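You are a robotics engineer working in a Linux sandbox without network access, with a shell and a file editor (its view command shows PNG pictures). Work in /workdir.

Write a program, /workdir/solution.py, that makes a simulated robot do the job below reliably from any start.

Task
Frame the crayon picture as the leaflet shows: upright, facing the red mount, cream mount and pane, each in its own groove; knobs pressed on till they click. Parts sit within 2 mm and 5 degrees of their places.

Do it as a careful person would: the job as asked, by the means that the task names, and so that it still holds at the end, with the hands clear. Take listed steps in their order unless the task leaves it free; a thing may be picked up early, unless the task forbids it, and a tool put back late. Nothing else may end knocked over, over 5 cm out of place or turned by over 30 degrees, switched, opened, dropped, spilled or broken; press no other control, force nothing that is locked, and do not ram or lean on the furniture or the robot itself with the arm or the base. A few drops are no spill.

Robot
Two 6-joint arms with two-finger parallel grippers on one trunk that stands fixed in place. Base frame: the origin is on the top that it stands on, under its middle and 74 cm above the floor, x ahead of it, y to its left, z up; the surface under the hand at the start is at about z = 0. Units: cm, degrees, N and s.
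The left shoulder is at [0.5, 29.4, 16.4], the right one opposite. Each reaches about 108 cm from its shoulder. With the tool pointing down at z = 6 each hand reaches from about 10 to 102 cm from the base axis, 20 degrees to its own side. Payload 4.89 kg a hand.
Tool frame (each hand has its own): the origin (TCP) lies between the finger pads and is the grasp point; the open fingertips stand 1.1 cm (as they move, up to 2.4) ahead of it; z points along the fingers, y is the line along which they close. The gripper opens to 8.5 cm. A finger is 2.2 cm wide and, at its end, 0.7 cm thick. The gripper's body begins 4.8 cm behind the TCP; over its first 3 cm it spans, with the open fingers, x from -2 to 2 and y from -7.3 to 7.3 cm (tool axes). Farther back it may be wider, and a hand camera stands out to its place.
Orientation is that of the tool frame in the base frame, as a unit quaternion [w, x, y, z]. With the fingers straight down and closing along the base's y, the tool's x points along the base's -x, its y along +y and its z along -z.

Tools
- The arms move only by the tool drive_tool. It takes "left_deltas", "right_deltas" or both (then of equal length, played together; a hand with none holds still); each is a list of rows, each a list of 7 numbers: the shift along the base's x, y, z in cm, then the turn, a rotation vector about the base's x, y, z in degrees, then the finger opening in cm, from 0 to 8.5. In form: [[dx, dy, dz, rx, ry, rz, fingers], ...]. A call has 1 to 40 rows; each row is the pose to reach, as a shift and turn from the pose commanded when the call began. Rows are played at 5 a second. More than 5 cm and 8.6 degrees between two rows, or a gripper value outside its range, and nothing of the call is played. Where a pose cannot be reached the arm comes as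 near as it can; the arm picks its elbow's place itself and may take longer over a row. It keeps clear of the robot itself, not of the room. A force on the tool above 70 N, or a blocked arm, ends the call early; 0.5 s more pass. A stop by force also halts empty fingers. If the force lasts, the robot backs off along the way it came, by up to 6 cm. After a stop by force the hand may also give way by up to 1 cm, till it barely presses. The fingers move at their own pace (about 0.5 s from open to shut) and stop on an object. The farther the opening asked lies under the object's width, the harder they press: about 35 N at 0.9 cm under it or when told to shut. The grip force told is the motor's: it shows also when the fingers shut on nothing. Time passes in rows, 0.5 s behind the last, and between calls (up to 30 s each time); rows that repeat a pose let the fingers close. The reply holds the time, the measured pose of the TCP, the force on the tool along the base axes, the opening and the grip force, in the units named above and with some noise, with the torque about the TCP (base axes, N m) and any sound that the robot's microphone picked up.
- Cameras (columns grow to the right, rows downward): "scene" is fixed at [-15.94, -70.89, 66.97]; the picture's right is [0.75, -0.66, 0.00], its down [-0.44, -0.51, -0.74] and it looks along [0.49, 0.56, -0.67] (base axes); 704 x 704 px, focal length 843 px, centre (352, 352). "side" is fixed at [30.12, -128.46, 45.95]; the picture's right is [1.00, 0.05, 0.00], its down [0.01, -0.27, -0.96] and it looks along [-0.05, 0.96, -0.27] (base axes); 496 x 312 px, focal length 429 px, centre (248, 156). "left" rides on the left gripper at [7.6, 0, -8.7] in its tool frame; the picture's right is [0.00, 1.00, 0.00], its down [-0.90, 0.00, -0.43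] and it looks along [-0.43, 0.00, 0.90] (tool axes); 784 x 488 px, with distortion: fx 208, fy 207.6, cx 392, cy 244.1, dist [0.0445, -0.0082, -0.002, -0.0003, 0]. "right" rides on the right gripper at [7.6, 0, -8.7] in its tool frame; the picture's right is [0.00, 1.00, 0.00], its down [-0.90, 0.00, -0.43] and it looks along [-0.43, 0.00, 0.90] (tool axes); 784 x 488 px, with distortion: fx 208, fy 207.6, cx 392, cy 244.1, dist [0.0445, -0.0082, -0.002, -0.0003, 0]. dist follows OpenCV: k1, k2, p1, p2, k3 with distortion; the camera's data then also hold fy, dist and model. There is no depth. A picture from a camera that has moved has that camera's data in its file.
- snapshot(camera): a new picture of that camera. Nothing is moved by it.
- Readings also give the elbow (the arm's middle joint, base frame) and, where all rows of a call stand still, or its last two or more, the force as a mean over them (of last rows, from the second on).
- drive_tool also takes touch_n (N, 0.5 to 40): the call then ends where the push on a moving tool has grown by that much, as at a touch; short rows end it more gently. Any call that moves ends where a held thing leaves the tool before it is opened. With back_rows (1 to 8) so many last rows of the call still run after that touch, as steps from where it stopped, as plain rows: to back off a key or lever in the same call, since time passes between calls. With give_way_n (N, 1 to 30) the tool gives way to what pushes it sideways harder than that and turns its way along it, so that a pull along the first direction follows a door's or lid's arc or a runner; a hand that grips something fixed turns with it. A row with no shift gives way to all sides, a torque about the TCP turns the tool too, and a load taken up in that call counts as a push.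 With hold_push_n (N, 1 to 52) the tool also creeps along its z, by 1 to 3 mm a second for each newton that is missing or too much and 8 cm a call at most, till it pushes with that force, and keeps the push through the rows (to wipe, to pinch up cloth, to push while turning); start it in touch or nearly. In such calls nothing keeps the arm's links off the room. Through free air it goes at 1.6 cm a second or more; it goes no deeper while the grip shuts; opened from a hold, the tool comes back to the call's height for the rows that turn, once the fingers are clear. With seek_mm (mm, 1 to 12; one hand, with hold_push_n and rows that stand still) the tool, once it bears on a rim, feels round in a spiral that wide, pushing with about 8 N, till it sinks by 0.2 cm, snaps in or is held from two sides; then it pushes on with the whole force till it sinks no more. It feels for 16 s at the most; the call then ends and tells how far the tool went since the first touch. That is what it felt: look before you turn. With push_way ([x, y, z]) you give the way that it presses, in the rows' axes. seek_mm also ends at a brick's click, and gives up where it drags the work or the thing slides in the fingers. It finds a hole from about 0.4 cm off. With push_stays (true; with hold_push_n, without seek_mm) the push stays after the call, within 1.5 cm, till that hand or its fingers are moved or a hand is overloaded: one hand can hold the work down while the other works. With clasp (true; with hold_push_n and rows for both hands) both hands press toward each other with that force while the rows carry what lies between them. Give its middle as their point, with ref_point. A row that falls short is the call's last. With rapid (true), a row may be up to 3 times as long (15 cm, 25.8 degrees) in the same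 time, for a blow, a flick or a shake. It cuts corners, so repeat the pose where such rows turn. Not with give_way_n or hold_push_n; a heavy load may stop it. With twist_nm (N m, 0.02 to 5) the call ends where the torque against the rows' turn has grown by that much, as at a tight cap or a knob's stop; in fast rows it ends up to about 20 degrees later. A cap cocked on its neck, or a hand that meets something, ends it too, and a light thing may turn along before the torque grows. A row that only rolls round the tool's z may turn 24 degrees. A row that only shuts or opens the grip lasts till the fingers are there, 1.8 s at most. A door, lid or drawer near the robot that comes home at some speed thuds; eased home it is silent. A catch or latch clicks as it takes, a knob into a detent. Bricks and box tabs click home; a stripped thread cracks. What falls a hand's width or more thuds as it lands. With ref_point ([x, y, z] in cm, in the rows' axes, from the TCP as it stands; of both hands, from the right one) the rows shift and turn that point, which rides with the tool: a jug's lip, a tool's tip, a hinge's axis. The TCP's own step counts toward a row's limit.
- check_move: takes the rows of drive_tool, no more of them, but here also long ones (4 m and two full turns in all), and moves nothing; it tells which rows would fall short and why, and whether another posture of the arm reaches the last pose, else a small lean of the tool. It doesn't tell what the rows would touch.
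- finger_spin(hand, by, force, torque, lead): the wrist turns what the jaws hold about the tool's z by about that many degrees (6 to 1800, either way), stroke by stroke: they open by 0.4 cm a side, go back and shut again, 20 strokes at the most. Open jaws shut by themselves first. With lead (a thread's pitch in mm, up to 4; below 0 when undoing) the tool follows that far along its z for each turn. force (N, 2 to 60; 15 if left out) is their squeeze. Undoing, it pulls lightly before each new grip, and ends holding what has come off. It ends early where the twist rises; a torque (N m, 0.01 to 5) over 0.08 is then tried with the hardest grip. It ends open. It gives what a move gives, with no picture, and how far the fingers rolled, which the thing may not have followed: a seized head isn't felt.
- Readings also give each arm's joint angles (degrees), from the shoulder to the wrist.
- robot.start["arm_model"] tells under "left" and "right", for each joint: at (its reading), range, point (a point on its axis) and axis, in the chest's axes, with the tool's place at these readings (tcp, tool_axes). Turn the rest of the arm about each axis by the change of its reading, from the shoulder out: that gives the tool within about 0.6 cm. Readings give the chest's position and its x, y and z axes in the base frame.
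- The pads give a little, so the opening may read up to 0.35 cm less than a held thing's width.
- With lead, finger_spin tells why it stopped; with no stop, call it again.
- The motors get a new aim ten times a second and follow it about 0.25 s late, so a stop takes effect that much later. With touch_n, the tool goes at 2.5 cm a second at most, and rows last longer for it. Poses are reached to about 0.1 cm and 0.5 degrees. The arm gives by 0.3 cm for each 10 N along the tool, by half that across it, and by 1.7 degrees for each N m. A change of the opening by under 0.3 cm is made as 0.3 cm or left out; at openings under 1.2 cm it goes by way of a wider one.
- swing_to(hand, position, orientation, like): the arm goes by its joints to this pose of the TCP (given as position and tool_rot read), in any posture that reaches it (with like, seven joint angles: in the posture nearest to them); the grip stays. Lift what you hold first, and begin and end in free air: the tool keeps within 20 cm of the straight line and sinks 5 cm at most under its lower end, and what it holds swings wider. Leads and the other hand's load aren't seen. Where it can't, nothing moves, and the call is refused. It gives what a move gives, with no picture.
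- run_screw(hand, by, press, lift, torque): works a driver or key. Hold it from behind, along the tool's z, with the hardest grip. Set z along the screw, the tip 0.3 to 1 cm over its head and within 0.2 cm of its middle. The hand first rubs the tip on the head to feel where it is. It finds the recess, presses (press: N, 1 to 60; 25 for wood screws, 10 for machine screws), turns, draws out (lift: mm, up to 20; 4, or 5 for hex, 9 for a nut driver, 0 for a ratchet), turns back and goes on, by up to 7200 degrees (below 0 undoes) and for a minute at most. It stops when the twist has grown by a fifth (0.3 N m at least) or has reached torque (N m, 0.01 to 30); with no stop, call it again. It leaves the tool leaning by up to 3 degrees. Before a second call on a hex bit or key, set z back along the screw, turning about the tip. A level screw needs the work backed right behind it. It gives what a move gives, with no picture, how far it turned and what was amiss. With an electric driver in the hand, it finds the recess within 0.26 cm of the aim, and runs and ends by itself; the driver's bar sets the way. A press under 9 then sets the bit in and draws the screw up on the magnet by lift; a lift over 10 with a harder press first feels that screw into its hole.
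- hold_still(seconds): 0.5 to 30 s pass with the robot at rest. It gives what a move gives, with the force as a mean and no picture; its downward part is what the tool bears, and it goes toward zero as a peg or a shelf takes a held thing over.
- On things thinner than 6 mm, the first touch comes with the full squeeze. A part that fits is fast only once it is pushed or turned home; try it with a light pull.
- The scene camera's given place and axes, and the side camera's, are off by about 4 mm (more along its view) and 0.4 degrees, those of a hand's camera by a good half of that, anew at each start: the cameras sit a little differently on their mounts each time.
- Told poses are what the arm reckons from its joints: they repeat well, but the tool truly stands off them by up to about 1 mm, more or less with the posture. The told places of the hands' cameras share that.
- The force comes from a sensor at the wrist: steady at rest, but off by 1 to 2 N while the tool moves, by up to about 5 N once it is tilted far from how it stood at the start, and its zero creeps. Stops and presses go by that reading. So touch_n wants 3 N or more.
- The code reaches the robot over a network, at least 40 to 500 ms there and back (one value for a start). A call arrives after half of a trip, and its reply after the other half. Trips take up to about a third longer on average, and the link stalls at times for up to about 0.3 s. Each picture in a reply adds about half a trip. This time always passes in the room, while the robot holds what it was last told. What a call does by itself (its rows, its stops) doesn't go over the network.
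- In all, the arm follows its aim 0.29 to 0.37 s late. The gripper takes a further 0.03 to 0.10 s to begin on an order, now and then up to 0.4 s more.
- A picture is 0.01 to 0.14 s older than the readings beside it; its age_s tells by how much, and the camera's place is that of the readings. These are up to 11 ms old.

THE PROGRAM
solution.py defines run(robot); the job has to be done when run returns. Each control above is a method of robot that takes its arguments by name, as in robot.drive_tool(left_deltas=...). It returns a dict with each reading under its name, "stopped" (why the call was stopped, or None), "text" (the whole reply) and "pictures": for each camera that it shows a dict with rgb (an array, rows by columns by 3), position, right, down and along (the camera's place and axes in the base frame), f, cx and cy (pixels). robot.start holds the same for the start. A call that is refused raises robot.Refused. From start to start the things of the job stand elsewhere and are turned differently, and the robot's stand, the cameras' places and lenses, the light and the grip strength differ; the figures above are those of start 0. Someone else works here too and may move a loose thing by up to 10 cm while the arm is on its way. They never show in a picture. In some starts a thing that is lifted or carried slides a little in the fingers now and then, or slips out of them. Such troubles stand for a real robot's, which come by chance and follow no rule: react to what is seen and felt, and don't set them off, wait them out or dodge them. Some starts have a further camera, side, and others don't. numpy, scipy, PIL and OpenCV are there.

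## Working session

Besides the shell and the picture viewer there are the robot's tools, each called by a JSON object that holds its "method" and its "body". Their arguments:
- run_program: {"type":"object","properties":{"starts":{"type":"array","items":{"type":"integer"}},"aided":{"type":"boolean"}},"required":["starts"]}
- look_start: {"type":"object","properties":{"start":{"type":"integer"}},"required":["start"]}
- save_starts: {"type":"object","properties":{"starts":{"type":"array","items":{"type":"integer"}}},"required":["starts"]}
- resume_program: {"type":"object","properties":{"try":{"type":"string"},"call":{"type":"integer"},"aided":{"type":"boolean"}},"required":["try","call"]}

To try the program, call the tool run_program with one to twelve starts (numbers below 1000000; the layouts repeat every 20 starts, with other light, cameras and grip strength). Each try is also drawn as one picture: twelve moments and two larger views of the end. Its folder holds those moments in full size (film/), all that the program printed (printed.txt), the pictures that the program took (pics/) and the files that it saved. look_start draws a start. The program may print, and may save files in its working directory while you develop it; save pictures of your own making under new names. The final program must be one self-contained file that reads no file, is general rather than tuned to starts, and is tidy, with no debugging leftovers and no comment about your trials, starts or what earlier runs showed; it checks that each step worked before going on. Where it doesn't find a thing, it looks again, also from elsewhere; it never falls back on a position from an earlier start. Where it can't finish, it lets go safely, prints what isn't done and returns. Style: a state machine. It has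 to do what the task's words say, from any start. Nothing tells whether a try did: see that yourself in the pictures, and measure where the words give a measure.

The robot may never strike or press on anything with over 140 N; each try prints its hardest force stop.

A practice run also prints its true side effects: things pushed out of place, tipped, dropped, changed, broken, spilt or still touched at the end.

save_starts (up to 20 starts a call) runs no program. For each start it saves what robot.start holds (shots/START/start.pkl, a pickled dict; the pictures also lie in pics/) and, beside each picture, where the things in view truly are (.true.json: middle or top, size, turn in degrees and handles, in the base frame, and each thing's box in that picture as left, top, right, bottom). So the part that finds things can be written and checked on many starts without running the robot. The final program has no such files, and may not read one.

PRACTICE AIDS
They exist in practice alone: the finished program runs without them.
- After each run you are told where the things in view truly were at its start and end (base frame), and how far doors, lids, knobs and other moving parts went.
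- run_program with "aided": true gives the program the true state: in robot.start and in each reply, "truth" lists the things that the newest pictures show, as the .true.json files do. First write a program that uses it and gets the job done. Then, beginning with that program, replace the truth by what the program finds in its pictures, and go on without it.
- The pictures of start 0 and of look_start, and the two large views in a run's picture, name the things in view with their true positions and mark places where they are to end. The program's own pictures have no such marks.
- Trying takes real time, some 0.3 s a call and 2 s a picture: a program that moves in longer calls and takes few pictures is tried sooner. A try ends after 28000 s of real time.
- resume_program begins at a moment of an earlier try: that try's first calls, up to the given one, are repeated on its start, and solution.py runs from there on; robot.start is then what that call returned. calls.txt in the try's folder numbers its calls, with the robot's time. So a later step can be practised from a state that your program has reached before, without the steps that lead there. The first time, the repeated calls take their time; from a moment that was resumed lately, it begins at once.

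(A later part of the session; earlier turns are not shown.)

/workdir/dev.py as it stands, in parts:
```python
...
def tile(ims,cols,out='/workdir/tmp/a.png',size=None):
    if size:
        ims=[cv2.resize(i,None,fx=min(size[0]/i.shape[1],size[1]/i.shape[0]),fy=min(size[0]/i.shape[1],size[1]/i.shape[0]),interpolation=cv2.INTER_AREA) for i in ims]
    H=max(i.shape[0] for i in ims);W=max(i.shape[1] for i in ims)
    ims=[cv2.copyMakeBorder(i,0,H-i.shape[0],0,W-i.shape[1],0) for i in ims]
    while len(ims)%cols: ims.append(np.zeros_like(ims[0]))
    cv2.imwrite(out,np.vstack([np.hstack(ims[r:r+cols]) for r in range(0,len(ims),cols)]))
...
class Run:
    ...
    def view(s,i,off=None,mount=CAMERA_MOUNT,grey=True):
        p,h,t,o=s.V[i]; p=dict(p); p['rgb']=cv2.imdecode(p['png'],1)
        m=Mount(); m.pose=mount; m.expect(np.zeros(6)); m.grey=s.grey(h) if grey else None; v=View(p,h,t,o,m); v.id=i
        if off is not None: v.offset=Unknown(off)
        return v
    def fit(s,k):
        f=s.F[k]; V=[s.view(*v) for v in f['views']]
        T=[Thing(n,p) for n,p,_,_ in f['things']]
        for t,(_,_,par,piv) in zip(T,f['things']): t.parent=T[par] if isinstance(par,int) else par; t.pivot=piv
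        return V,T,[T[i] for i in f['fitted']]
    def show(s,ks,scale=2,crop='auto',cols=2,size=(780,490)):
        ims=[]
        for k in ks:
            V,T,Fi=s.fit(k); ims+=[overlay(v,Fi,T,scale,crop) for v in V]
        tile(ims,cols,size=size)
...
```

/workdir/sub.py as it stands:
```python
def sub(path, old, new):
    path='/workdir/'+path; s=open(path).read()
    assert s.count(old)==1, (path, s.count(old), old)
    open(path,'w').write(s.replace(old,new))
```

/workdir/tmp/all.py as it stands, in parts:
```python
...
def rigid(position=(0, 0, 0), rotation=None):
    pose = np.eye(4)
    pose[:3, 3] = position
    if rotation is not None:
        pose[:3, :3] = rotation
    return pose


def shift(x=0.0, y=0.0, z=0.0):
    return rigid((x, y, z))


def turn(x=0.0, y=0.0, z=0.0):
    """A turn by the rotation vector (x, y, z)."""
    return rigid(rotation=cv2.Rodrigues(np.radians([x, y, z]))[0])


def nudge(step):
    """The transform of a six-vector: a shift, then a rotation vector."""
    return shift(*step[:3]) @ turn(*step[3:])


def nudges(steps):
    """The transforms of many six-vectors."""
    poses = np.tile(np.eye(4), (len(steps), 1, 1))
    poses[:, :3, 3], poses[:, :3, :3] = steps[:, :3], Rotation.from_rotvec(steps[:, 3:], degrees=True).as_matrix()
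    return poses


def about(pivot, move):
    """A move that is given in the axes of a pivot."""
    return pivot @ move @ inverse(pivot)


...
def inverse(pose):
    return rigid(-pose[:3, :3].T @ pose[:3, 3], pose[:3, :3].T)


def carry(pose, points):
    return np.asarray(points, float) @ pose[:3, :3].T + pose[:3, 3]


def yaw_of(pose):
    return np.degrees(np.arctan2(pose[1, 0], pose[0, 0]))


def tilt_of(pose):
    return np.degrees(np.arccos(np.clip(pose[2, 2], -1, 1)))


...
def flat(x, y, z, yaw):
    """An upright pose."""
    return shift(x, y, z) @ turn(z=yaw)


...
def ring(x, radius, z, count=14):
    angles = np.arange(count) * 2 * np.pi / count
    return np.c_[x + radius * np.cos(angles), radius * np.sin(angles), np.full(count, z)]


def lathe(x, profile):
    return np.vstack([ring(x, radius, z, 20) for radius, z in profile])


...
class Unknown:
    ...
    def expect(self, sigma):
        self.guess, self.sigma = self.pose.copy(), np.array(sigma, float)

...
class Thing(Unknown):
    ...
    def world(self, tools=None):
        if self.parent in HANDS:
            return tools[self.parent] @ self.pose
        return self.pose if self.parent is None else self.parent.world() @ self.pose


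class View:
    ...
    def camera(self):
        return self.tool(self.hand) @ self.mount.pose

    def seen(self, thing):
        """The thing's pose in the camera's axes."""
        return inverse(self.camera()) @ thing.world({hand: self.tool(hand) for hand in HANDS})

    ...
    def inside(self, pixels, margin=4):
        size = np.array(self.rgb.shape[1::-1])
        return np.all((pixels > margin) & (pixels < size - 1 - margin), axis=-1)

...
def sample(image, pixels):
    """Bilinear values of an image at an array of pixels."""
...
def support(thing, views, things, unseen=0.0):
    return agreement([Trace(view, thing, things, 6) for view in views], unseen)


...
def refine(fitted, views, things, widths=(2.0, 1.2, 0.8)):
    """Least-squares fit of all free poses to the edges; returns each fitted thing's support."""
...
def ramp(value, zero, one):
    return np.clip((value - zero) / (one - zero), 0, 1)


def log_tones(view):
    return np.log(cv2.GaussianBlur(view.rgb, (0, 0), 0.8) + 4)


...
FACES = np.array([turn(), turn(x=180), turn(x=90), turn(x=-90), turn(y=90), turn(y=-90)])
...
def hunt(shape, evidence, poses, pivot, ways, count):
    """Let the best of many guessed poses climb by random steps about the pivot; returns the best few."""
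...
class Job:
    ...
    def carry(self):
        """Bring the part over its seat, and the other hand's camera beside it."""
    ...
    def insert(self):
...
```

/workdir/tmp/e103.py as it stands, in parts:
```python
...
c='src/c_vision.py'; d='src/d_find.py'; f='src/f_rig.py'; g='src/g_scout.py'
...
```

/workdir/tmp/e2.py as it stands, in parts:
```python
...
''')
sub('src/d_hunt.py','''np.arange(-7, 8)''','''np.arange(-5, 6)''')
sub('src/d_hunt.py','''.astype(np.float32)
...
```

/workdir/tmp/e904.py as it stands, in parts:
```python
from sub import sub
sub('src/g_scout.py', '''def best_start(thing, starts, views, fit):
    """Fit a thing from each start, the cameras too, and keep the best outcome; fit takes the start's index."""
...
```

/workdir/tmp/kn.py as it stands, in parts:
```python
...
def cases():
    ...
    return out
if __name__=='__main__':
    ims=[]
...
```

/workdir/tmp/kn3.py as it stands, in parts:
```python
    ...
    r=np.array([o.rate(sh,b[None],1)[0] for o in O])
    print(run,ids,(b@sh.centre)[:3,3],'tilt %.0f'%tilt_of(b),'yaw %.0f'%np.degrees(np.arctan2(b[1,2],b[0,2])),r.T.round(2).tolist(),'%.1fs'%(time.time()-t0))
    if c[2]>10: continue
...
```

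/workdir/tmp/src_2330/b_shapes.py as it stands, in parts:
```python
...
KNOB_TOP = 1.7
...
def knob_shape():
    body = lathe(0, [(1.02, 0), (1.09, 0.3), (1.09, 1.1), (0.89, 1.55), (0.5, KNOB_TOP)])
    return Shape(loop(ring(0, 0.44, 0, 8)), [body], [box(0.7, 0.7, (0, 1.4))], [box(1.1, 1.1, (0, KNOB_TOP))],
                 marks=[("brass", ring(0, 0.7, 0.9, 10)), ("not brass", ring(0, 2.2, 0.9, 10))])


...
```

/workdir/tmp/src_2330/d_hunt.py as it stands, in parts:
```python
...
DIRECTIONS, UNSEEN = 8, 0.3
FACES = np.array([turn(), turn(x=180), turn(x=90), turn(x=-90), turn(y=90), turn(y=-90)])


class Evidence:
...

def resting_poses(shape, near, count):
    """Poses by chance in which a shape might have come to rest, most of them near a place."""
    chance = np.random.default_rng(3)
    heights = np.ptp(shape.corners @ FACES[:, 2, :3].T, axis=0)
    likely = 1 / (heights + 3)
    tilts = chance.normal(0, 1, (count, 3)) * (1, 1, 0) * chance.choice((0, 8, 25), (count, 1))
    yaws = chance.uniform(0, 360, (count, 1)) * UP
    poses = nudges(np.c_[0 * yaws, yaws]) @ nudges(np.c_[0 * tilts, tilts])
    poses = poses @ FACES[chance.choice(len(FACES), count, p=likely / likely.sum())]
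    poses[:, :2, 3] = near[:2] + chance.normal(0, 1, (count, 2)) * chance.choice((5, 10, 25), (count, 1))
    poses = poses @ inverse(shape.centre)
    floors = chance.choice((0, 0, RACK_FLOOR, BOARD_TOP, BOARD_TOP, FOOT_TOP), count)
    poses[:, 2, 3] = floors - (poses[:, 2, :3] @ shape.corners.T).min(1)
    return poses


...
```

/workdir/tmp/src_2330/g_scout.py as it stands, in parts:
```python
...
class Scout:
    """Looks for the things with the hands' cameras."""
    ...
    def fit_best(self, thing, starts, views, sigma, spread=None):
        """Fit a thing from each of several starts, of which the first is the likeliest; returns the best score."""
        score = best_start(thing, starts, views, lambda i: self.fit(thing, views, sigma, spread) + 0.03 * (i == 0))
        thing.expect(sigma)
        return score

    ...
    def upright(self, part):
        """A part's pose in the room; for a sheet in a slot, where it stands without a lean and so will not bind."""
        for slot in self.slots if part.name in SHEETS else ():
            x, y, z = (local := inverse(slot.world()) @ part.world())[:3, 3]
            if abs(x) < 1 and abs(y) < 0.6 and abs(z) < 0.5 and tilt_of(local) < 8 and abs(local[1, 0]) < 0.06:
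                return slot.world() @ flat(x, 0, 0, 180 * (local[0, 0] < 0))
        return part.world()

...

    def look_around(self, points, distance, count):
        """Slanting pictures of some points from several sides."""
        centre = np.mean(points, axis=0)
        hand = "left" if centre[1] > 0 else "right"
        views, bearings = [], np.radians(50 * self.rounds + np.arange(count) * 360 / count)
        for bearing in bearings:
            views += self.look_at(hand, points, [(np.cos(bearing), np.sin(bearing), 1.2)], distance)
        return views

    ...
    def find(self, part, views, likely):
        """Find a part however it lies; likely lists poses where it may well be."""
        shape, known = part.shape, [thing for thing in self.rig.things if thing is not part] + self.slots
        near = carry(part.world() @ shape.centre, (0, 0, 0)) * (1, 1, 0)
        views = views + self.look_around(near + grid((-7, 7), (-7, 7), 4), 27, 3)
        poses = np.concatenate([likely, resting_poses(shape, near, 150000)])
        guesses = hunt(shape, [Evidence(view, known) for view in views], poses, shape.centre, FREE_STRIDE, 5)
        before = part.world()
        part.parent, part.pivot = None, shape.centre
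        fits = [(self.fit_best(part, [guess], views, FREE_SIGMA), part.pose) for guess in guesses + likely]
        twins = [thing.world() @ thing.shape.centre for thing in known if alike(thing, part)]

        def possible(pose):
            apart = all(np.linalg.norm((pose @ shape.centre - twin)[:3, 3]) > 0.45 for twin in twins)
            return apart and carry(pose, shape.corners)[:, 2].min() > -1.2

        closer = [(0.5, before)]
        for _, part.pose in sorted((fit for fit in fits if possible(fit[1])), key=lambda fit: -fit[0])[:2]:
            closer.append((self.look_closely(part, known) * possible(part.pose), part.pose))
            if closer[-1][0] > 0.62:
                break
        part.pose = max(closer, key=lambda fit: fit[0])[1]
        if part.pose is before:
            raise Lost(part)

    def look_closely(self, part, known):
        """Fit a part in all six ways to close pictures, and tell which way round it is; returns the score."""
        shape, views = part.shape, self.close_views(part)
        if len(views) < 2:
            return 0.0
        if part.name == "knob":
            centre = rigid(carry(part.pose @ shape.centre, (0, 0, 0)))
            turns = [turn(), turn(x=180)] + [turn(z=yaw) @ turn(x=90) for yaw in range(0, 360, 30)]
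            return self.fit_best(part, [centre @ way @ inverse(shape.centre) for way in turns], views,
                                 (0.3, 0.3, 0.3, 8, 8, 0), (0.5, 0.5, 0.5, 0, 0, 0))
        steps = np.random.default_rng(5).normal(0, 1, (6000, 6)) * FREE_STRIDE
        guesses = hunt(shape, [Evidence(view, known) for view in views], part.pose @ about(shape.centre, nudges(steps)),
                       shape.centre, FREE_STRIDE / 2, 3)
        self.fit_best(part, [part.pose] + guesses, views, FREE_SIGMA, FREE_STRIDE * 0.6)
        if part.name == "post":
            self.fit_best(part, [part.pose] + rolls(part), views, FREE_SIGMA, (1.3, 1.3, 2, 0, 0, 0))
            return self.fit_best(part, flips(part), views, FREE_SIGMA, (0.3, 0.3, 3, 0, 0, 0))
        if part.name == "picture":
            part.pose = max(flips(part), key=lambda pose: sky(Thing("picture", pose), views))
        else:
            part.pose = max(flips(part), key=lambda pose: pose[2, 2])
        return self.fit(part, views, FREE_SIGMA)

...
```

View /workdir/tmp/a.png

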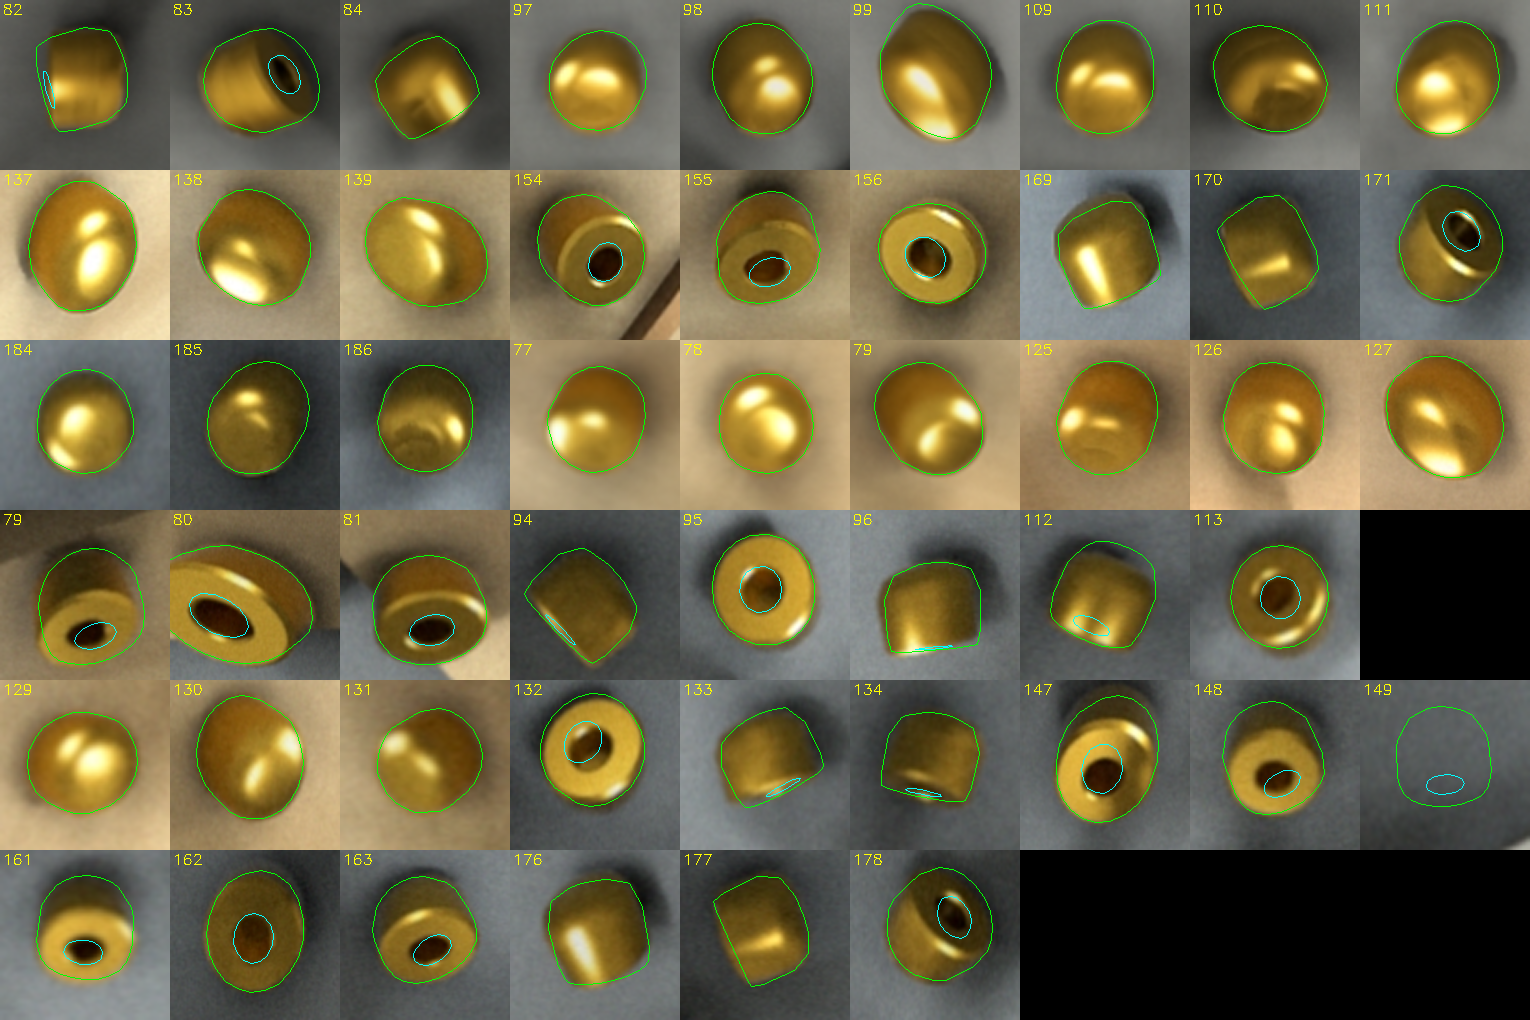

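```bash
cd /workdir && cat > tmp/kn4.py <<'EOF'
from dev import *
import sys,time; sys.path.insert(0,'tmp')
from kn import cases
from scipy.optimize import least_squares
COMPASS=ring(0,1,0,24)[:,:2]
class Outline:
    def __init__(self, view, knob):
        self.view=view
        tones=log_tones(view)-view.mount.grey
        self.light=tones.mean(2)
        y=tones[...,1]-tones[...,2]
        mask=(y>np.minimum(ndimage.minimum_filter(y,7)+0.35,0.65))&(ndimage.maximum_filter(y,5)>0.7)
        labels=ndimage.label(mask)[0]
        pixels=view.pixels(carry(view.seen(knob),knob.shape.clouds[0]))
        met=labels[tuple(pixels[view.inside(pixels)].round().astype(int).T[::-1])]
        blob=np.argwhere(labels==np.bincount(met[met>0]).argmax())[:,::-1] if met.any() else np.full((1,2),-99)
        self.extent=(blob@COMPASS.T).max(0)+0.3
    def misses(self,cloud,poses):
        poses=inverse(self.view.camera())@poses
        return (self.view.pixels(cloud@poses[:,:3,:3].transpose(0,2,1)+poses[:,None,:3,3])@COMPASS.T).max(1)-self.extent
    def rate(self,shape,poses,blur):
        misses=self.misses(shape.clouds[0],poses)
        poses=inverse(self.view.camera())@poses
        def project(points): return self.view.pixels(points@poses[:,:3,:3].transpose(0,2,1)+poses[:,None,:3,3])
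        hole,face=(sample(self.light,project(ring(0,r,0,8))) for r in (0.3,0.62))
        facing=ramp(np.sum(poses[:,:3,2]*poses[:,:3,3],1)/np.linalg.norm(poses[:,:3,3],axis=1),0.25,0.6)
        dark=ramp(face-hole,-0.1,0.4).mean(1)
        return np.c_[np.mean(1/(1+(misses/blur)**2),1),1+facing*(dark-0.5)]
if __name__=='__main__':
  ims=[];S_=[]
  for run,R,k,ids,s in cases():
    V,T,F=R.fit(k); kn=F[0]; sh=kn.shape; c=(kn.world()@sh.centre)[:3,3]
    if s<0.2: continue
    t0=time.time()
    O=[Outline(v,kn) for v in V]
    ch=np.random.default_rng(5)
    poses=shift(*c)@nudges(ch.normal(0,1,(6000,6))*(0.3,0.3,0.3,0,0,200))@FACES[ch.integers(6,size=6000)]@inverse(sh.centre)
    b=hunt(sh,O,poses,sh.centre,np.array([.25,.25,.25,8,8,0]),1)[0]
    r=np.array([o.rate(sh,b[None],1)[0] for o in O])
    print(run,ids,(b@sh.centre)[:3,3],'tilt %.0f'%tilt_of(b),'yaw %.0f'%np.degrees(np.arctan2(b[1,2],b[0,2])),r.T.round(2).tolist(),[round(float(o.misses(sh.clouds[0],b[None]).mean()),1) for o in O])
    if c[2]>10: continue
    if 149 not in ids: S_.append((O,b))
    for v in (V+[None])[:3]:
        if v is None: ims+=[np.zeros((130,130,3),np.uint8)]; continue
        q=carry(inverse(v.camera()),c); p=v.pixels(q); r=int(2.0*208/q[2]); S=170/(2*r)
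        a=cv2.getRectSubPix(v.rgb[...,::-1].astype(np.uint8),(2*r,2*r),tuple(map(float,p)))
        a=cv2.resize(a,(170,170),interpolation=cv2.INTER_CUBIC); cv2.putText(a,'%d'%v.id,(2,14),0,0.5,(0,255,255))
        P=inverse(v.camera())@b
        f=lambda pts:((v.pixels(carry(P,pts))-p)*S+84.5).round().astype(np.int32)
        cv2.polylines(a,[cv2.convexHull(f(sh.clouds[0]))],True,(0,255,0))
        if P[:3,2]@P[:3,3]>0: cv2.polylines(a,[f(ring(0,.44,0))],True,(255,255,0))
        ims+=[a]
  tile(ims,9)
  zs=[0,0.1,0.5,0.9,1.1,1.3,1.5,1.62,1.7]; r0=np.interp(zs,[0,.3,1.1,1.55,1.7],[1.02,1.09,1.09,.89,.5])
  def res(x):
      cl=lathe(0,zip(x[:9],zs)); out=[0.5*(x[:9]-r0)]
      for i,(O,b) in enumerate(S_):
          P=(b@about(sh.centre,nudge(np.r_[x[9+5*i:14+5*i],0]*(1,1,1,30,30,0))))[None]
          out+=[o.misses(cl,P)[0] for o in O]
      return np.concatenate(out)
  x=least_squares(res,np.r_[r0,np.zeros(5*len(S_))],loss='cauchy',f_scale=0.7,max_nfev=30).x
  print(np.c_[zs,r0,x[:9]])
  print([round(tilt_of(b@about(sh.centre,nudge(np.r_[x[9+5*i:14+5*i],0]*(1,1,1,30,30,0))))) for i,(O,b) in enumerate(S_)])
EOF
./py tmp/kn4.py
```

```text
028_start103 (82, 83, 84) [ 24.793 -14.878   1.104] tilt 92 yaw 1 [[0.66, 0.83, 0.82], [1.0, 1.13, 1.0]] [0.6, 0.3, 0.3]
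028_start103 (97, 98, 99) [ 39.75  -17.982   0.89 ] tilt 1 yaw -123 [[0.94, 0.88, 0.8], [1.0, 1.0, 1.0]] [0.0, 0.2, 0.5]
028_start103 (109, 110, 111) [ 36.467 -17.933   0.903] tilt 1 yaw 123 [[0.91, 0.85, 0.88], [1.0, 1.0, 1.0]] [0.1, 0.2, 0.1]
028_start103 (119, 120, 121) [35.077  9.304 17.292] tilt 1 yaw 155 [[0.87, 0.84, 0.78], [1.0, 1.0, 1.0]] [0.3, 0.3, 0.2]
030_start128 (36, 37, 38) [38.25  13.841 17.326] tilt 1 yaw -123 [[0.74, 0.68, 0.75], [1.0, 1.0, 1.0]] [0.0, 0.4, -0.3]
037_start200 (137, 138, 139) [ 28.647 -31.448   2.704] tilt 3 yaw -99 [[0.87, 0.8, 0.95], [1.0, 1.0, 1.0]] [0.2, 0.5, 0.1]
037_start200 (154, 155, 156) [ 25.771 -29.04    2.668] tilt 170 yaw 110 [[0.73, 0.6, 0.74], [1.5, 1.5, 1.5]] [0.3, 0.3, -0.1]
037_start200 (169, 170, 171) [ 35.362 -18.095   1.05 ] tilt 96 yaw 93 [[0.82, 0.5, 0.84], [1.0, 1.0, 1.38]] [0.3, 0.1, 0.1]
037_start200 (184, 185, 186) [ 40.362 -17.995   0.935] tilt 3 yaw 27 [[0.9, 0.87, 0.91], [1.0, 1.0, 1.0]] [0.1, -0.3, -0.1]
037_start200 (192, 193, 194) [39.318 -5.216 17.244] tilt 5 yaw -21 [[0.89, 0.8, 0.75], [1.0, 1.0, 1.0]] [-0.2, 0.5, -0.6]
048_start319 (77, 78, 79) [ 27.693 -36.709   2.605] tilt 1 yaw -135 [[0.93, 0.94, 0.89], [1.0, 1.0, 1.0]] [0.2, 0.1, 0.3]
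048_start319 (90, 91, 92) [43.986 -7.613 17.166] tilt 68 yaw -143 [[0.84, 0.84, 0.71], [1.0, 1.0, 1.0]] [-0.1, 0.2, -0.3]
048_start421 (125, 126, 127) [ 35.115 -35.051   2.685] tilt 1 yaw -112 [[0.87, 0.86, 0.89], [1.0, 1.0, 1.0]] [0.2, 0.3, 0.2]
048_start421 (138, 139, 140) [22.734  5.862 17.353] tilt 1 yaw 159 [[0.73, 0.9, 0.84], [1.0, 1.0, 1.0]] [0.3, 0.0, 0.1]
049_start500 (79, 80, 81) [ 28.633 -25.176   2.68 ] tilt 175 yaw 97 [[0.28, 0.68, 0.75], [1.35, 1.5, 1.5]] [0.7, 0.1, 0.5]
049_start500 (94, 95, 96) [ 34.993 -17.804   1.069] tilt 125 yaw 83 [[0.64, 0.67, 0.49], [1.0, 1.5, 1.0]] [0.5, -0.4, 0.7]
049_start500 (112, 113) [ 35.071 -15.164   0.994] tilt 135 yaw 142 [[0.7, 0.88], [1.0, 1.5]] [0.7, -0.2]
049_start500 (129, 130, 131) [ 23.165 -36.253   2.551] tilt 1 yaw 56 [[0.94, 0.92, 0.87], [1.0, 1.0, 1.0]] [0.1, 0.2, 0.3]
049_start500 (132, 133, 134) [ 35.794 -17.984   0.954] tilt 118 yaw 73 [[0.71, 0.48, 0.81], [1.37, 1.0, 1.0]] [-0.4, 0.8, 0.3]
049_start500 (147, 148, 149) [ 43.217 -18.045   0.96 ] tilt 167 yaw -170 [[0.43, 0.73, 0.0], [1.5, 1.5, 0.72]] [2.2, 0.4, 15.8]
049_start500 (161, 162, 163) [ 36.974 -17.042   0.97 ] tilt 168 yaw -32 [[0.7, 0.7, 0.63], [1.49, 1.5, 1.46]] [0.4, 0.2, 0.7]
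049_start500 (176, 177, 178) [ 35.728 -18.271   1.099] tilt 89 yaw 93 [[0.6, 0.75, 0.82], [1.0, 1.0, 1.12]] [0.8, 0.5, 0.2]
[[ 0.     1.02   1.055]
 [ 0.1    1.043  1.071]
 [ 0.5    1.09   1.085]
 [ 0.9    1.09   1.078]
 [ 1.1    1.09   1.059]
 [ 1.3    1.001  0.991]
 [ 1.5    0.912  0.819]
 [ 1.62   0.708  0.378]
 [ 1.7    0.5   -0.08 ]]
[90, 1, 1, 1, 175, 93, 2, 2, 2, 176, 120, 133, 0, 121, 166, 89]
```

View /workdir/tmp/a.png

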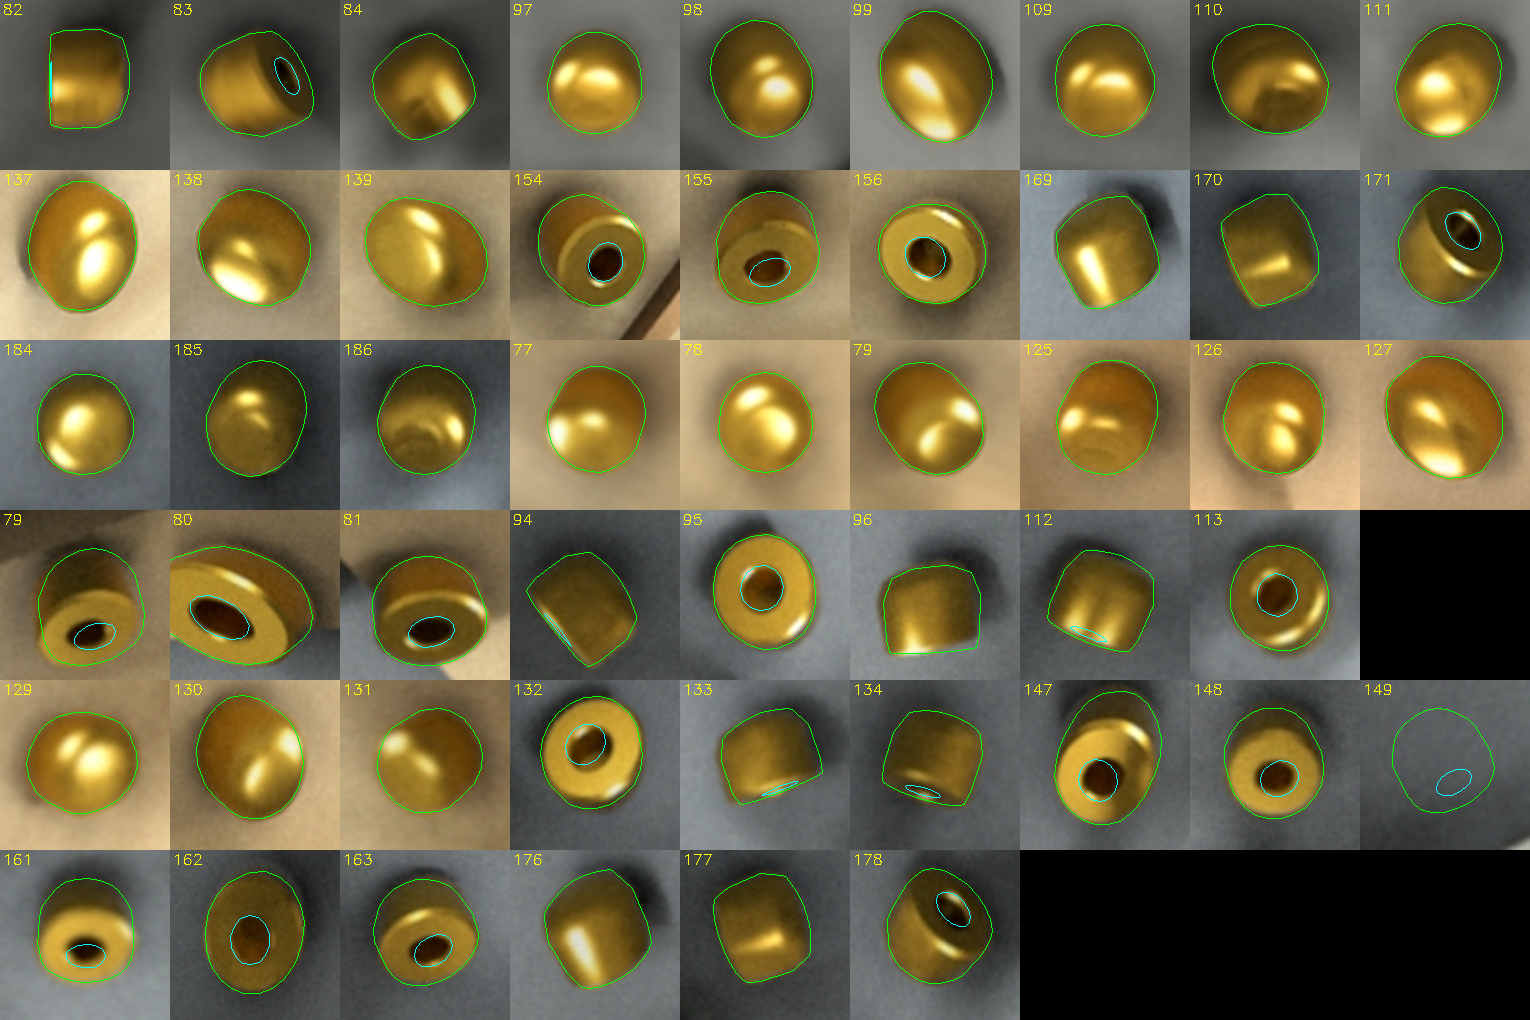

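```bash
cd /workdir && cat tmp/tm.py; cat tmp/tmshow.py; cat tmp/runlist; grep -h "== GRASP" -A3 runs/04[6-9]*/log.txt | grep -E "GRASP|open" | awk '/GRASP/{n=$4} /open/{for(i=1;i<=NF;i++) if($i=="open") print n, $(i+1)}' | sort | uniq -c | awk '{printf "%s:%s×%s  ", $2,$3,$1}'
```

```text
import sys,re
from dev import *
def cases(run):
    d=glob.glob('/workdir/runs/*'+run)[-1]; L=open(d+'/log.txt').read().split('\n'); out=[]
    for i,l in enumerate(L):
        m=re.search(r'== ALIGN (.*) (left|right) call (\d+)',l)
        if m:
            for l2 in L[i+1:i+4]:
                v=re.search(r'fit#\d+ [\w ]+ \[(\d+), (\d+)\]',l2)
                if v: out.append((m.group(1),int(m.group(3)),int(v.group(1)),int(v.group(2)))); break
    return out
def setup(R,run,case):
    name,call,a,b=case
    job=load_job(run,call,'align')
    V=[R.view(i,grey=False) for i in (a,b)]
    for v in V:
        v.mount=job.rig.mounts[v.hand]
        if getattr(v.mount,'grey',None) is None: v.mount.grey=R.grey(v.hand)
    V[1].offset.expect(2*POSTURE_ERROR)
    job.both_views=lambda: V
    return job,V
def report(job,V):
    T=job.rig.things; foot=job.frame.foot; near=[t for t in job.frame.parts if t.name=='post']
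    s=[[support(t,[v],T,unseen=np.nan) for v in V] for t in [foot,job.part]+near]
    rel=gap(job.frame.foot.pose@job.frame.seat(job.spin),V[0].tools[job.hand]@job.part.pose)
    return np.array(s),rel
if __name__=='__main__':
    tag=sys.argv[1]; kinds=sys.argv[2].split(','); res={}
    for run in sys.argv[3:]:
        R=Run(run)
        for case in cases(run):
            if kinds!=['all'] and case[0] not in kinds: continue
            job,V=setup(R,run,case)
            try: job.measure(); s,rel=report(job,V)
            except Trouble as e: s,rel=None,str(e)
            res[run,case]=(s,rel,V[1].offset.strayed())
    pickle.dump(res,open(f'/workdir/tmp/tm_{tag}.pkl','wb'))
import sys,pickle,numpy as np
np.set_printoptions(precision=2,suppress=True,linewidth=220)
D=[pickle.load(open(f'/workdir/tmp/tm_{t}.pkl','rb')) for t in sys.argv[2:]]; thr=float(sys.argv[1])
def f(x): return str(x).replace('\n','').replace('  ',' ').replace('-0. ','0 ').replace('0. ','0 ').replace('[ ','[').replace('nan','-')
for k in D[0]:
    R=[d[k] for d in D]
    if any(r[0] is None for r in R) or max(np.abs((r[1]-R[0][1])*[1,1,0.5,.2,.2,.2]).max() for r in R)>=thr:
        print(k)
        for r in R: print('   ',f(r[0]),f(r[1]),f(r[2][:3]))
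for d,t in zip(D,sys.argv[2:]):
    ok=[r for r in d.values() if r[0] is not None]
    print(t,len(ok),'of',len(d),'foot',np.nanmean([r[0][0] for r in ok],0),'part',np.nanmean([r[0][1] for r in ok],0),'posts',np.nanmean(np.vstack([r[0][2:] for r in ok]),0))
039_start300 039_start301 039_start302 039_start303 039_start304 039_start305 039_start306 039_start307 046_start303 046_start304 046_start308 046_start309 046_start310 046_start311 046_start312 046_start313 048_start314 048_start315 048_start316 048_start317 048_start318 048_start319 048_start421 048_start442 cream:0.15×6  cream:0.16×13  cream:0.17×6  cream:0.20×2  cream:0.21×1  cream:1.18×1  cream:1.19×3  cream:1.20×20  cream:1.21×2  cream:1.22×2  knob:2.15×1  knob:2.16×30  knob:2.17×5  knob:2.18×3  knob:2.19×2  knob:2.20×9  knob:2.21×8  knob:2.36×1  knob:2.40×1  knob:2.64×2  knob:2.65×1  knob:2.66×1  knob:2.67×2  knob:2.68×12  knob:2.69×13  knob:2.70×1  knob:2.71×2  knob:2.72×6  knob:2.73×4  knob:2.74×2  knob:2.75×4  knob:2.76×9  knob:2.77×1  pane:0.18×1  pane:0.19×7  pane:0.20×12  pane:0.21×7  pane:1.18×1  pane:1.19×3  pane:1.20×19  pane:1.21×2  pane:1.22×2  picture:0.18×1  picture:0.19×7  picture:0.20×13  picture:0.21×7  picture:1.15×3  picture:1.16×2  picture:1.17×1  picture:1.18×1  picture:1.19×2  picture:1.20×9  picture:1.22×2  picture:1.23×3  picture:1.24×4  picture:1.25×1  post:3.58×2  post:3.59×11  post:3.60×35  post:3.61×10  post:4.07×1  post:4.10×2  post:4.11×6  post:4.12×33  post:4.13×16  rail:3.55×1  rail:3.57×1  rail:3.58×1  rail:3.59×5  rail:3.60×15  rail:3.61×6  rail:4.08×1  rail:4.10×1  rail:4.11×3  rail:4.12×15  rail:4.13×8  rail:4.16×1  red:0.15×6  red:0.16×14  red:0.17×8  red:1.18×1  red:1.19×3  red:1.20×20  red:1.21×2  red:1.22×2  
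```

```bash
cd /workdir && cat > tmp/e906.py <<'EOF'
from sub import sub
sub('src/b_shapes.py','''    body = lathe(0, [(1.02, 0), (1.09, 0.3), (1.09, 1.1), (0.89, 1.55), (0.5, KNOB_TOP)])''',
'''    body = lathe(0, [(1.04, 0), (1.09, 0.15), (1.09, 1.08), (0.85, 1.52), (0.2, KNOB_TOP)])''')
sub('src/d_hunt.py','''FACES = np.array([turn(), turn(x=180), turn(x=90), turn(x=-90), turn(y=90), turn(y=-90)])
''','''FACES = np.array([turn(), turn(x=180), turn(x=90), turn(x=-90), turn(y=90), turn(y=-90)])
COMPASS = ring(0, 1, 0, 24)[:, :2]
''')
sub('src/d_hunt.py','''def resting_poses(shape, near, count):''','''class KnobEvidence:
    """The outline of a knob in a close picture, and the shades in which its hole may show."""

    def __init__(self, view, knob):
        tones = log_tones(view) - view.mount.grey
        self.view, self.light, yellow = view, tones.mean(2), tones[..., 1] - tones[..., 2]
        brass = yellow > np.minimum(ndimage.minimum_filter(yellow, 7) + 0.35, 0.65)
        labels = ndimage.label(brass & (ndimage.maximum_filter(yellow, 5) > 0.7))[0]
        pixels = view.pixels(carry(view.seen(knob), knob.shape.clouds[0]))
        met = labels[tuple(pixels[view.inside(pixels)].astype(int).T[::-1])]
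        blob = np.argwhere(labels == np.bincount(met[met > 0]).argmax()) if met.any() else np.full((1, 2), -99)
        self.extent = (blob[:, ::-1] @ COMPASS.T).max(0) + 0.4

    def rate(self, shape, poses, blur):
        """For each pose a row: how well the outline fits, and over 1 if the hole is seen where it should be."""
        poses = inverse(self.view.camera()) @ poses

        def project(points):
            return self.view.pixels(points @ poses[:, :3, :3].transpose(0, 2, 1) + poses[:, None, :3, 3])

        misses = (project(shape.clouds[0]) @ COMPASS.T).max(1) - self.extent
        hole, face = (sample(self.light, project(ring(0, radius, 0, 8))) for radius in (0.3, 0.62))
        facing = np.sum(poses[:, :3, 2] * poses[:, :3, 3], 1) / np.linalg.norm(poses[:, :3, 3], axis=1)
        shown = ramp(facing, 0.25, 0.6) * (ramp(face - hole, -0.1, 0.4).mean(1) - 0.5)
        return np.c_[np.mean(1 / (1 + (misses / blur) ** 2), 1), 1 + shown]


def resting_poses(shape, near, count):''')
sub('src/g_scout.py','''    def look_around(self, points, distance, count):''','''    def look_around(self, points, distance, count, slope=1.2):''')
sub('src/g_scout.py','''[(np.cos(bearing), np.sin(bearing), 1.2)]''','''[(np.cos(bearing), np.sin(bearing), slope)]''')
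sub('src/g_scout.py','''        for _, part.pose in sorted((fit for fit in fits if possible(fit[1])), key=lambda fit: -fit[0])[:2]:
            closer.append((self.look_closely(part, known) * possible(part.pose), part.pose))
''','''        for _, part.pose in sorted((fit for fit in fits if possible(fit[1])), key=lambda fit: -fit[0])[:2]:
            score = self.look_at_knob(part) if part.name == "knob" else self.look_closely(part, known)
            closer.append((score * possible(part.pose), part.pose))
''')
sub('src/g_scout.py','''    def look_closely(self, part, known):''','''    def look_at_knob(self, knob):
        """Fit a knob to close pictures from all round; if none shows its hole, it is upright. Returns the score."""
        shape, chance = knob.shape, np.random.default_rng(5)
        views = self.look_around(carry(knob.pose, shape.corners), 13, 5, 0.9)
        if len(views) < 2:
            return 0.0
        evidence = [KnobEvidence(view, knob) for view in views]
        steps = nudges(chance.normal(0, 1, (6000, 6)) * (0.3, 0.3, 0.3, 0, 0, 200))
        poses = rigid((knob.pose @ shape.centre)[:3, 3]) @ steps @ FACES[chance.integers(6, size=6000)]
        pose, = hunt(shape, evidence, poses @ inverse(shape.centre), shape.centre, (0.25, 0.25, 0.25, 8, 8, 0), 1)
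        outlines, holes = np.vstack([seen.rate(shape, pose[None], 2) for seen in evidence]).T
        tilt, yaw = tilt_of(pose) * (holes.max() > 1.1), np.degrees(np.arctan2(pose[1, 2], pose[0, 2]))
        knob.pose = flat(*(pose @ shape.centre)[:3, 3], yaw) @ turn(y=tilt) @ inverse(shape.centre)
        return outlines.mean()

    def look_closely(self, part, known):''')
sub('src/g_scout.py','''        if part.name == "knob":
            centre = rigid(carry(part.pose @ shape.centre, (0, 0, 0)))
            turns = [turn(), turn(x=180)] + [turn(z=yaw) @ turn(x=90) for yaw in range(0, 360, 30)]
            return self.fit_best(part, [centre @ way @ inverse(shape.centre) for way in turns], views,
                                 (0.3, 0.3, 0.3, 8, 8, 0), (0.5, 0.5, 0.5, 0, 0, 0))
''','')
EOF
./py tmp/e906.py && cat > tmp/kn5.py <<'EOF'
from dev import *
import sys,time; sys.path.insert(0,'tmp')
from kn import cases
for run,R,k,ids,s in cases():
    V,T,F=R.fit(k); kn=F[0]; sh=kn.shape
    sc=Scout(None); sc.look_around=lambda *a:V
    t0=time.time(); s=sc.look_at_knob(kn); b=kn.pose
    kn.pivot=sh.centre; sup=support(kn,V,T); kn.expect((.1,.1,.1,0,0,0)); s2=refine([kn],V,T)[0]
    print(run,ids,(b@sh.centre)[:3,3],'tilt %.0f'%tilt_of(b),'yaw %.0f'%yaw_of(b@turn(y=-tilt_of(b))),'%.2f'%s,'edges %.2f %.2f'%(sup,s2),(kn.pose-b)[:3,3],'%.1fs'%(time.time()-t0))
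EOF
./py tmp/kn5.py; (SRC=/workdir/tmp/src_2330 ./py tmp/tm.py old knob $(cat tmp/runlist) & ./py tmp/tm.py new knob $(cat tmp/runlist); wait); ./py tmp/tmshow.py 0.06 old new
```

```text
028_start103 (82, 83, 84) [ 24.831 -14.873   1.113] tilt 91 yaw 4 0.93 edges 0.75 0.76 [ 0.015 -0.01  -0.031] 8.6s
028_start103 (97, 98, 99) [ 39.746 -17.975   0.933] tilt 0 yaw 153 0.95 edges 0.81 0.84 [-0.019  0.007 -0.007] 8.0s
028_start103 (109, 110, 111) [ 36.474 -17.934   0.962] tilt 0 yaw 98 0.95 edges 0.81 0.83 [-0.01   0.015 -0.013] 7.7s
028_start103 (119, 120, 121) [10.415 -0.309 15.918] tilt 0 yaw 49 0.01 edges 0.21 0.22 [-0.013  0.009  0.011] 6.3s
030_start128 (36, 37, 38) [38.249 13.845 17.388] tilt 0 yaw -21 0.85 edges 0.65 0.74 [-0.015  0.011  0.044] 6.6s
037_start200 (137, 138, 139) [ 28.651 -31.441   2.76 ] tilt 0 yaw -124 0.96 edges 0.77 0.81 [-0.001  0.01   0.058] 7.7s
037_start200 (154, 155, 156) [ 25.793 -29.062   2.661] tilt 172 yaw 30 0.84 edges 0.69 0.71 [-0.006  0.008 -0.064] 7.6s
037_start200 (169, 170, 171) [ 35.363 -18.06    1.076] tilt 93 yaw 93 0.88 edges 0.68 0.69 [-0.016  0.012  0.013] 8.5s
037_start200 (184, 185, 186) [ 40.364 -17.989   1.012] tilt 0 yaw 60 0.95 edges 0.77 0.79 [ 0.002  0.02  -0.016] 7.3s
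037_start200 (192, 193, 194) [ 9.643 -0.469 18.046] tilt 0 yaw -97 0.03 edges 0.50 0.55 [ 0.028  0.063 -0.058] 10.2s
048_start319 (77, 78, 79) [ 27.69  -36.712   2.678] tilt 0 yaw -139 0.98 edges 0.81 0.82 [ 0.003 -0.003  0.028] 7.7s
048_start319 (90, 91, 92) [ 9.644  0.16  14.88 ] tilt 0 yaw -96 0.01 edges 0.00 0.00 [-0.158 -0.009  0.001] 7.3s
048_start421 (125, 126, 127) [ 35.108 -35.056   2.746] tilt 0 yaw -173 0.96 edges 0.76 0.79 [0.004 0.004 0.039] 8.9s
048_start421 (138, 139, 140) [ 9.26   1.155 15.748] tilt 0 yaw 114 0.05 edges 0.34 0.34 [0.048 0.017 0.03 ] 7.1s
049_start500 (79, 80, 81) [ 28.66  -25.218   2.649] tilt 175 yaw -9 0.73 edges 0.54 0.55 [-0.012  0.008 -0.002] 7.5s
049_start500 (94, 95, 96) [ 34.992 -17.77    1.041] tilt 123 yaw 84 0.82 edges 0.51 0.65 [-0.029  0.026  0.064] 7.3s
049_start500 (97, 98, 99) [40.326 -5.652 16.483] tilt 0 yaw -65 0.19 edges 0.20 0.22 [-0.015  0.024 -0.022] 7.5s
049_start500 (112, 113) [ 35.046 -15.173   0.992] tilt 133 yaw 144 0.95 edges 0.65 0.69 [-0.027  0.019  0.023] 5.1s
049_start500 (129, 130, 131) [ 23.153 -36.252   2.612] tilt 0 yaw 156 0.98 edges 0.77 0.81 [0.014 0.001 0.048] 7.3s
049_start500 (132, 133, 134) [ 35.777 -17.956   0.988] tilt 122 yaw 66 0.85 edges 0.59 0.67 [0.005 0.018 0.049] 7.3s
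049_start500 (147, 148, 149) [ 43.308 -18.053   0.944] tilt 178 yaw -36 0.50 edges 0.36 0.50 [ 0.014  0.002 -0.145] 7.6s
049_start500 (150, 151, 152) [39.336 -5.226 18.05 ] tilt 0 yaw -56 0.18 edges 0.16 0.22 [0.003 0.039 0.067] 6.6s
049_start500 (161, 162, 163) [ 36.957 -17.019   0.913] tilt 172 yaw -37 0.86 edges 0.63 0.67 [ 0.007  0.009 -0.082] 7.6s
049_start500 (176, 177, 178) [ 35.727 -18.242   1.094] tilt 90 yaw 91 0.92 edges 0.63 0.70 [0.008 0.033 0.047] 7.3s
('048_start318', ('knob', 351, 95, 96))
    [[0.57 0.73] [0.82 0.45] [0.6 0.87] [0.65 -]] [0.12 0.22 3.6 -0.1  0.08 0.27] [-0.05 0.04 0.01]
    [[0.56 0.73] [0.84 0.47] [0.59 0.87] [0.66 -]] [0.12 0.17 3.73 -0.1  0.08 0.28] [-0.06 0.04 0.02]
old 43 of 43 foot [0.72 0.84] part [0.8  0.78] posts [0.69 0.75]
new 43 of 43 foot [0.72 0.84] part [0.81 0.77] posts [0.69 0.75]
```

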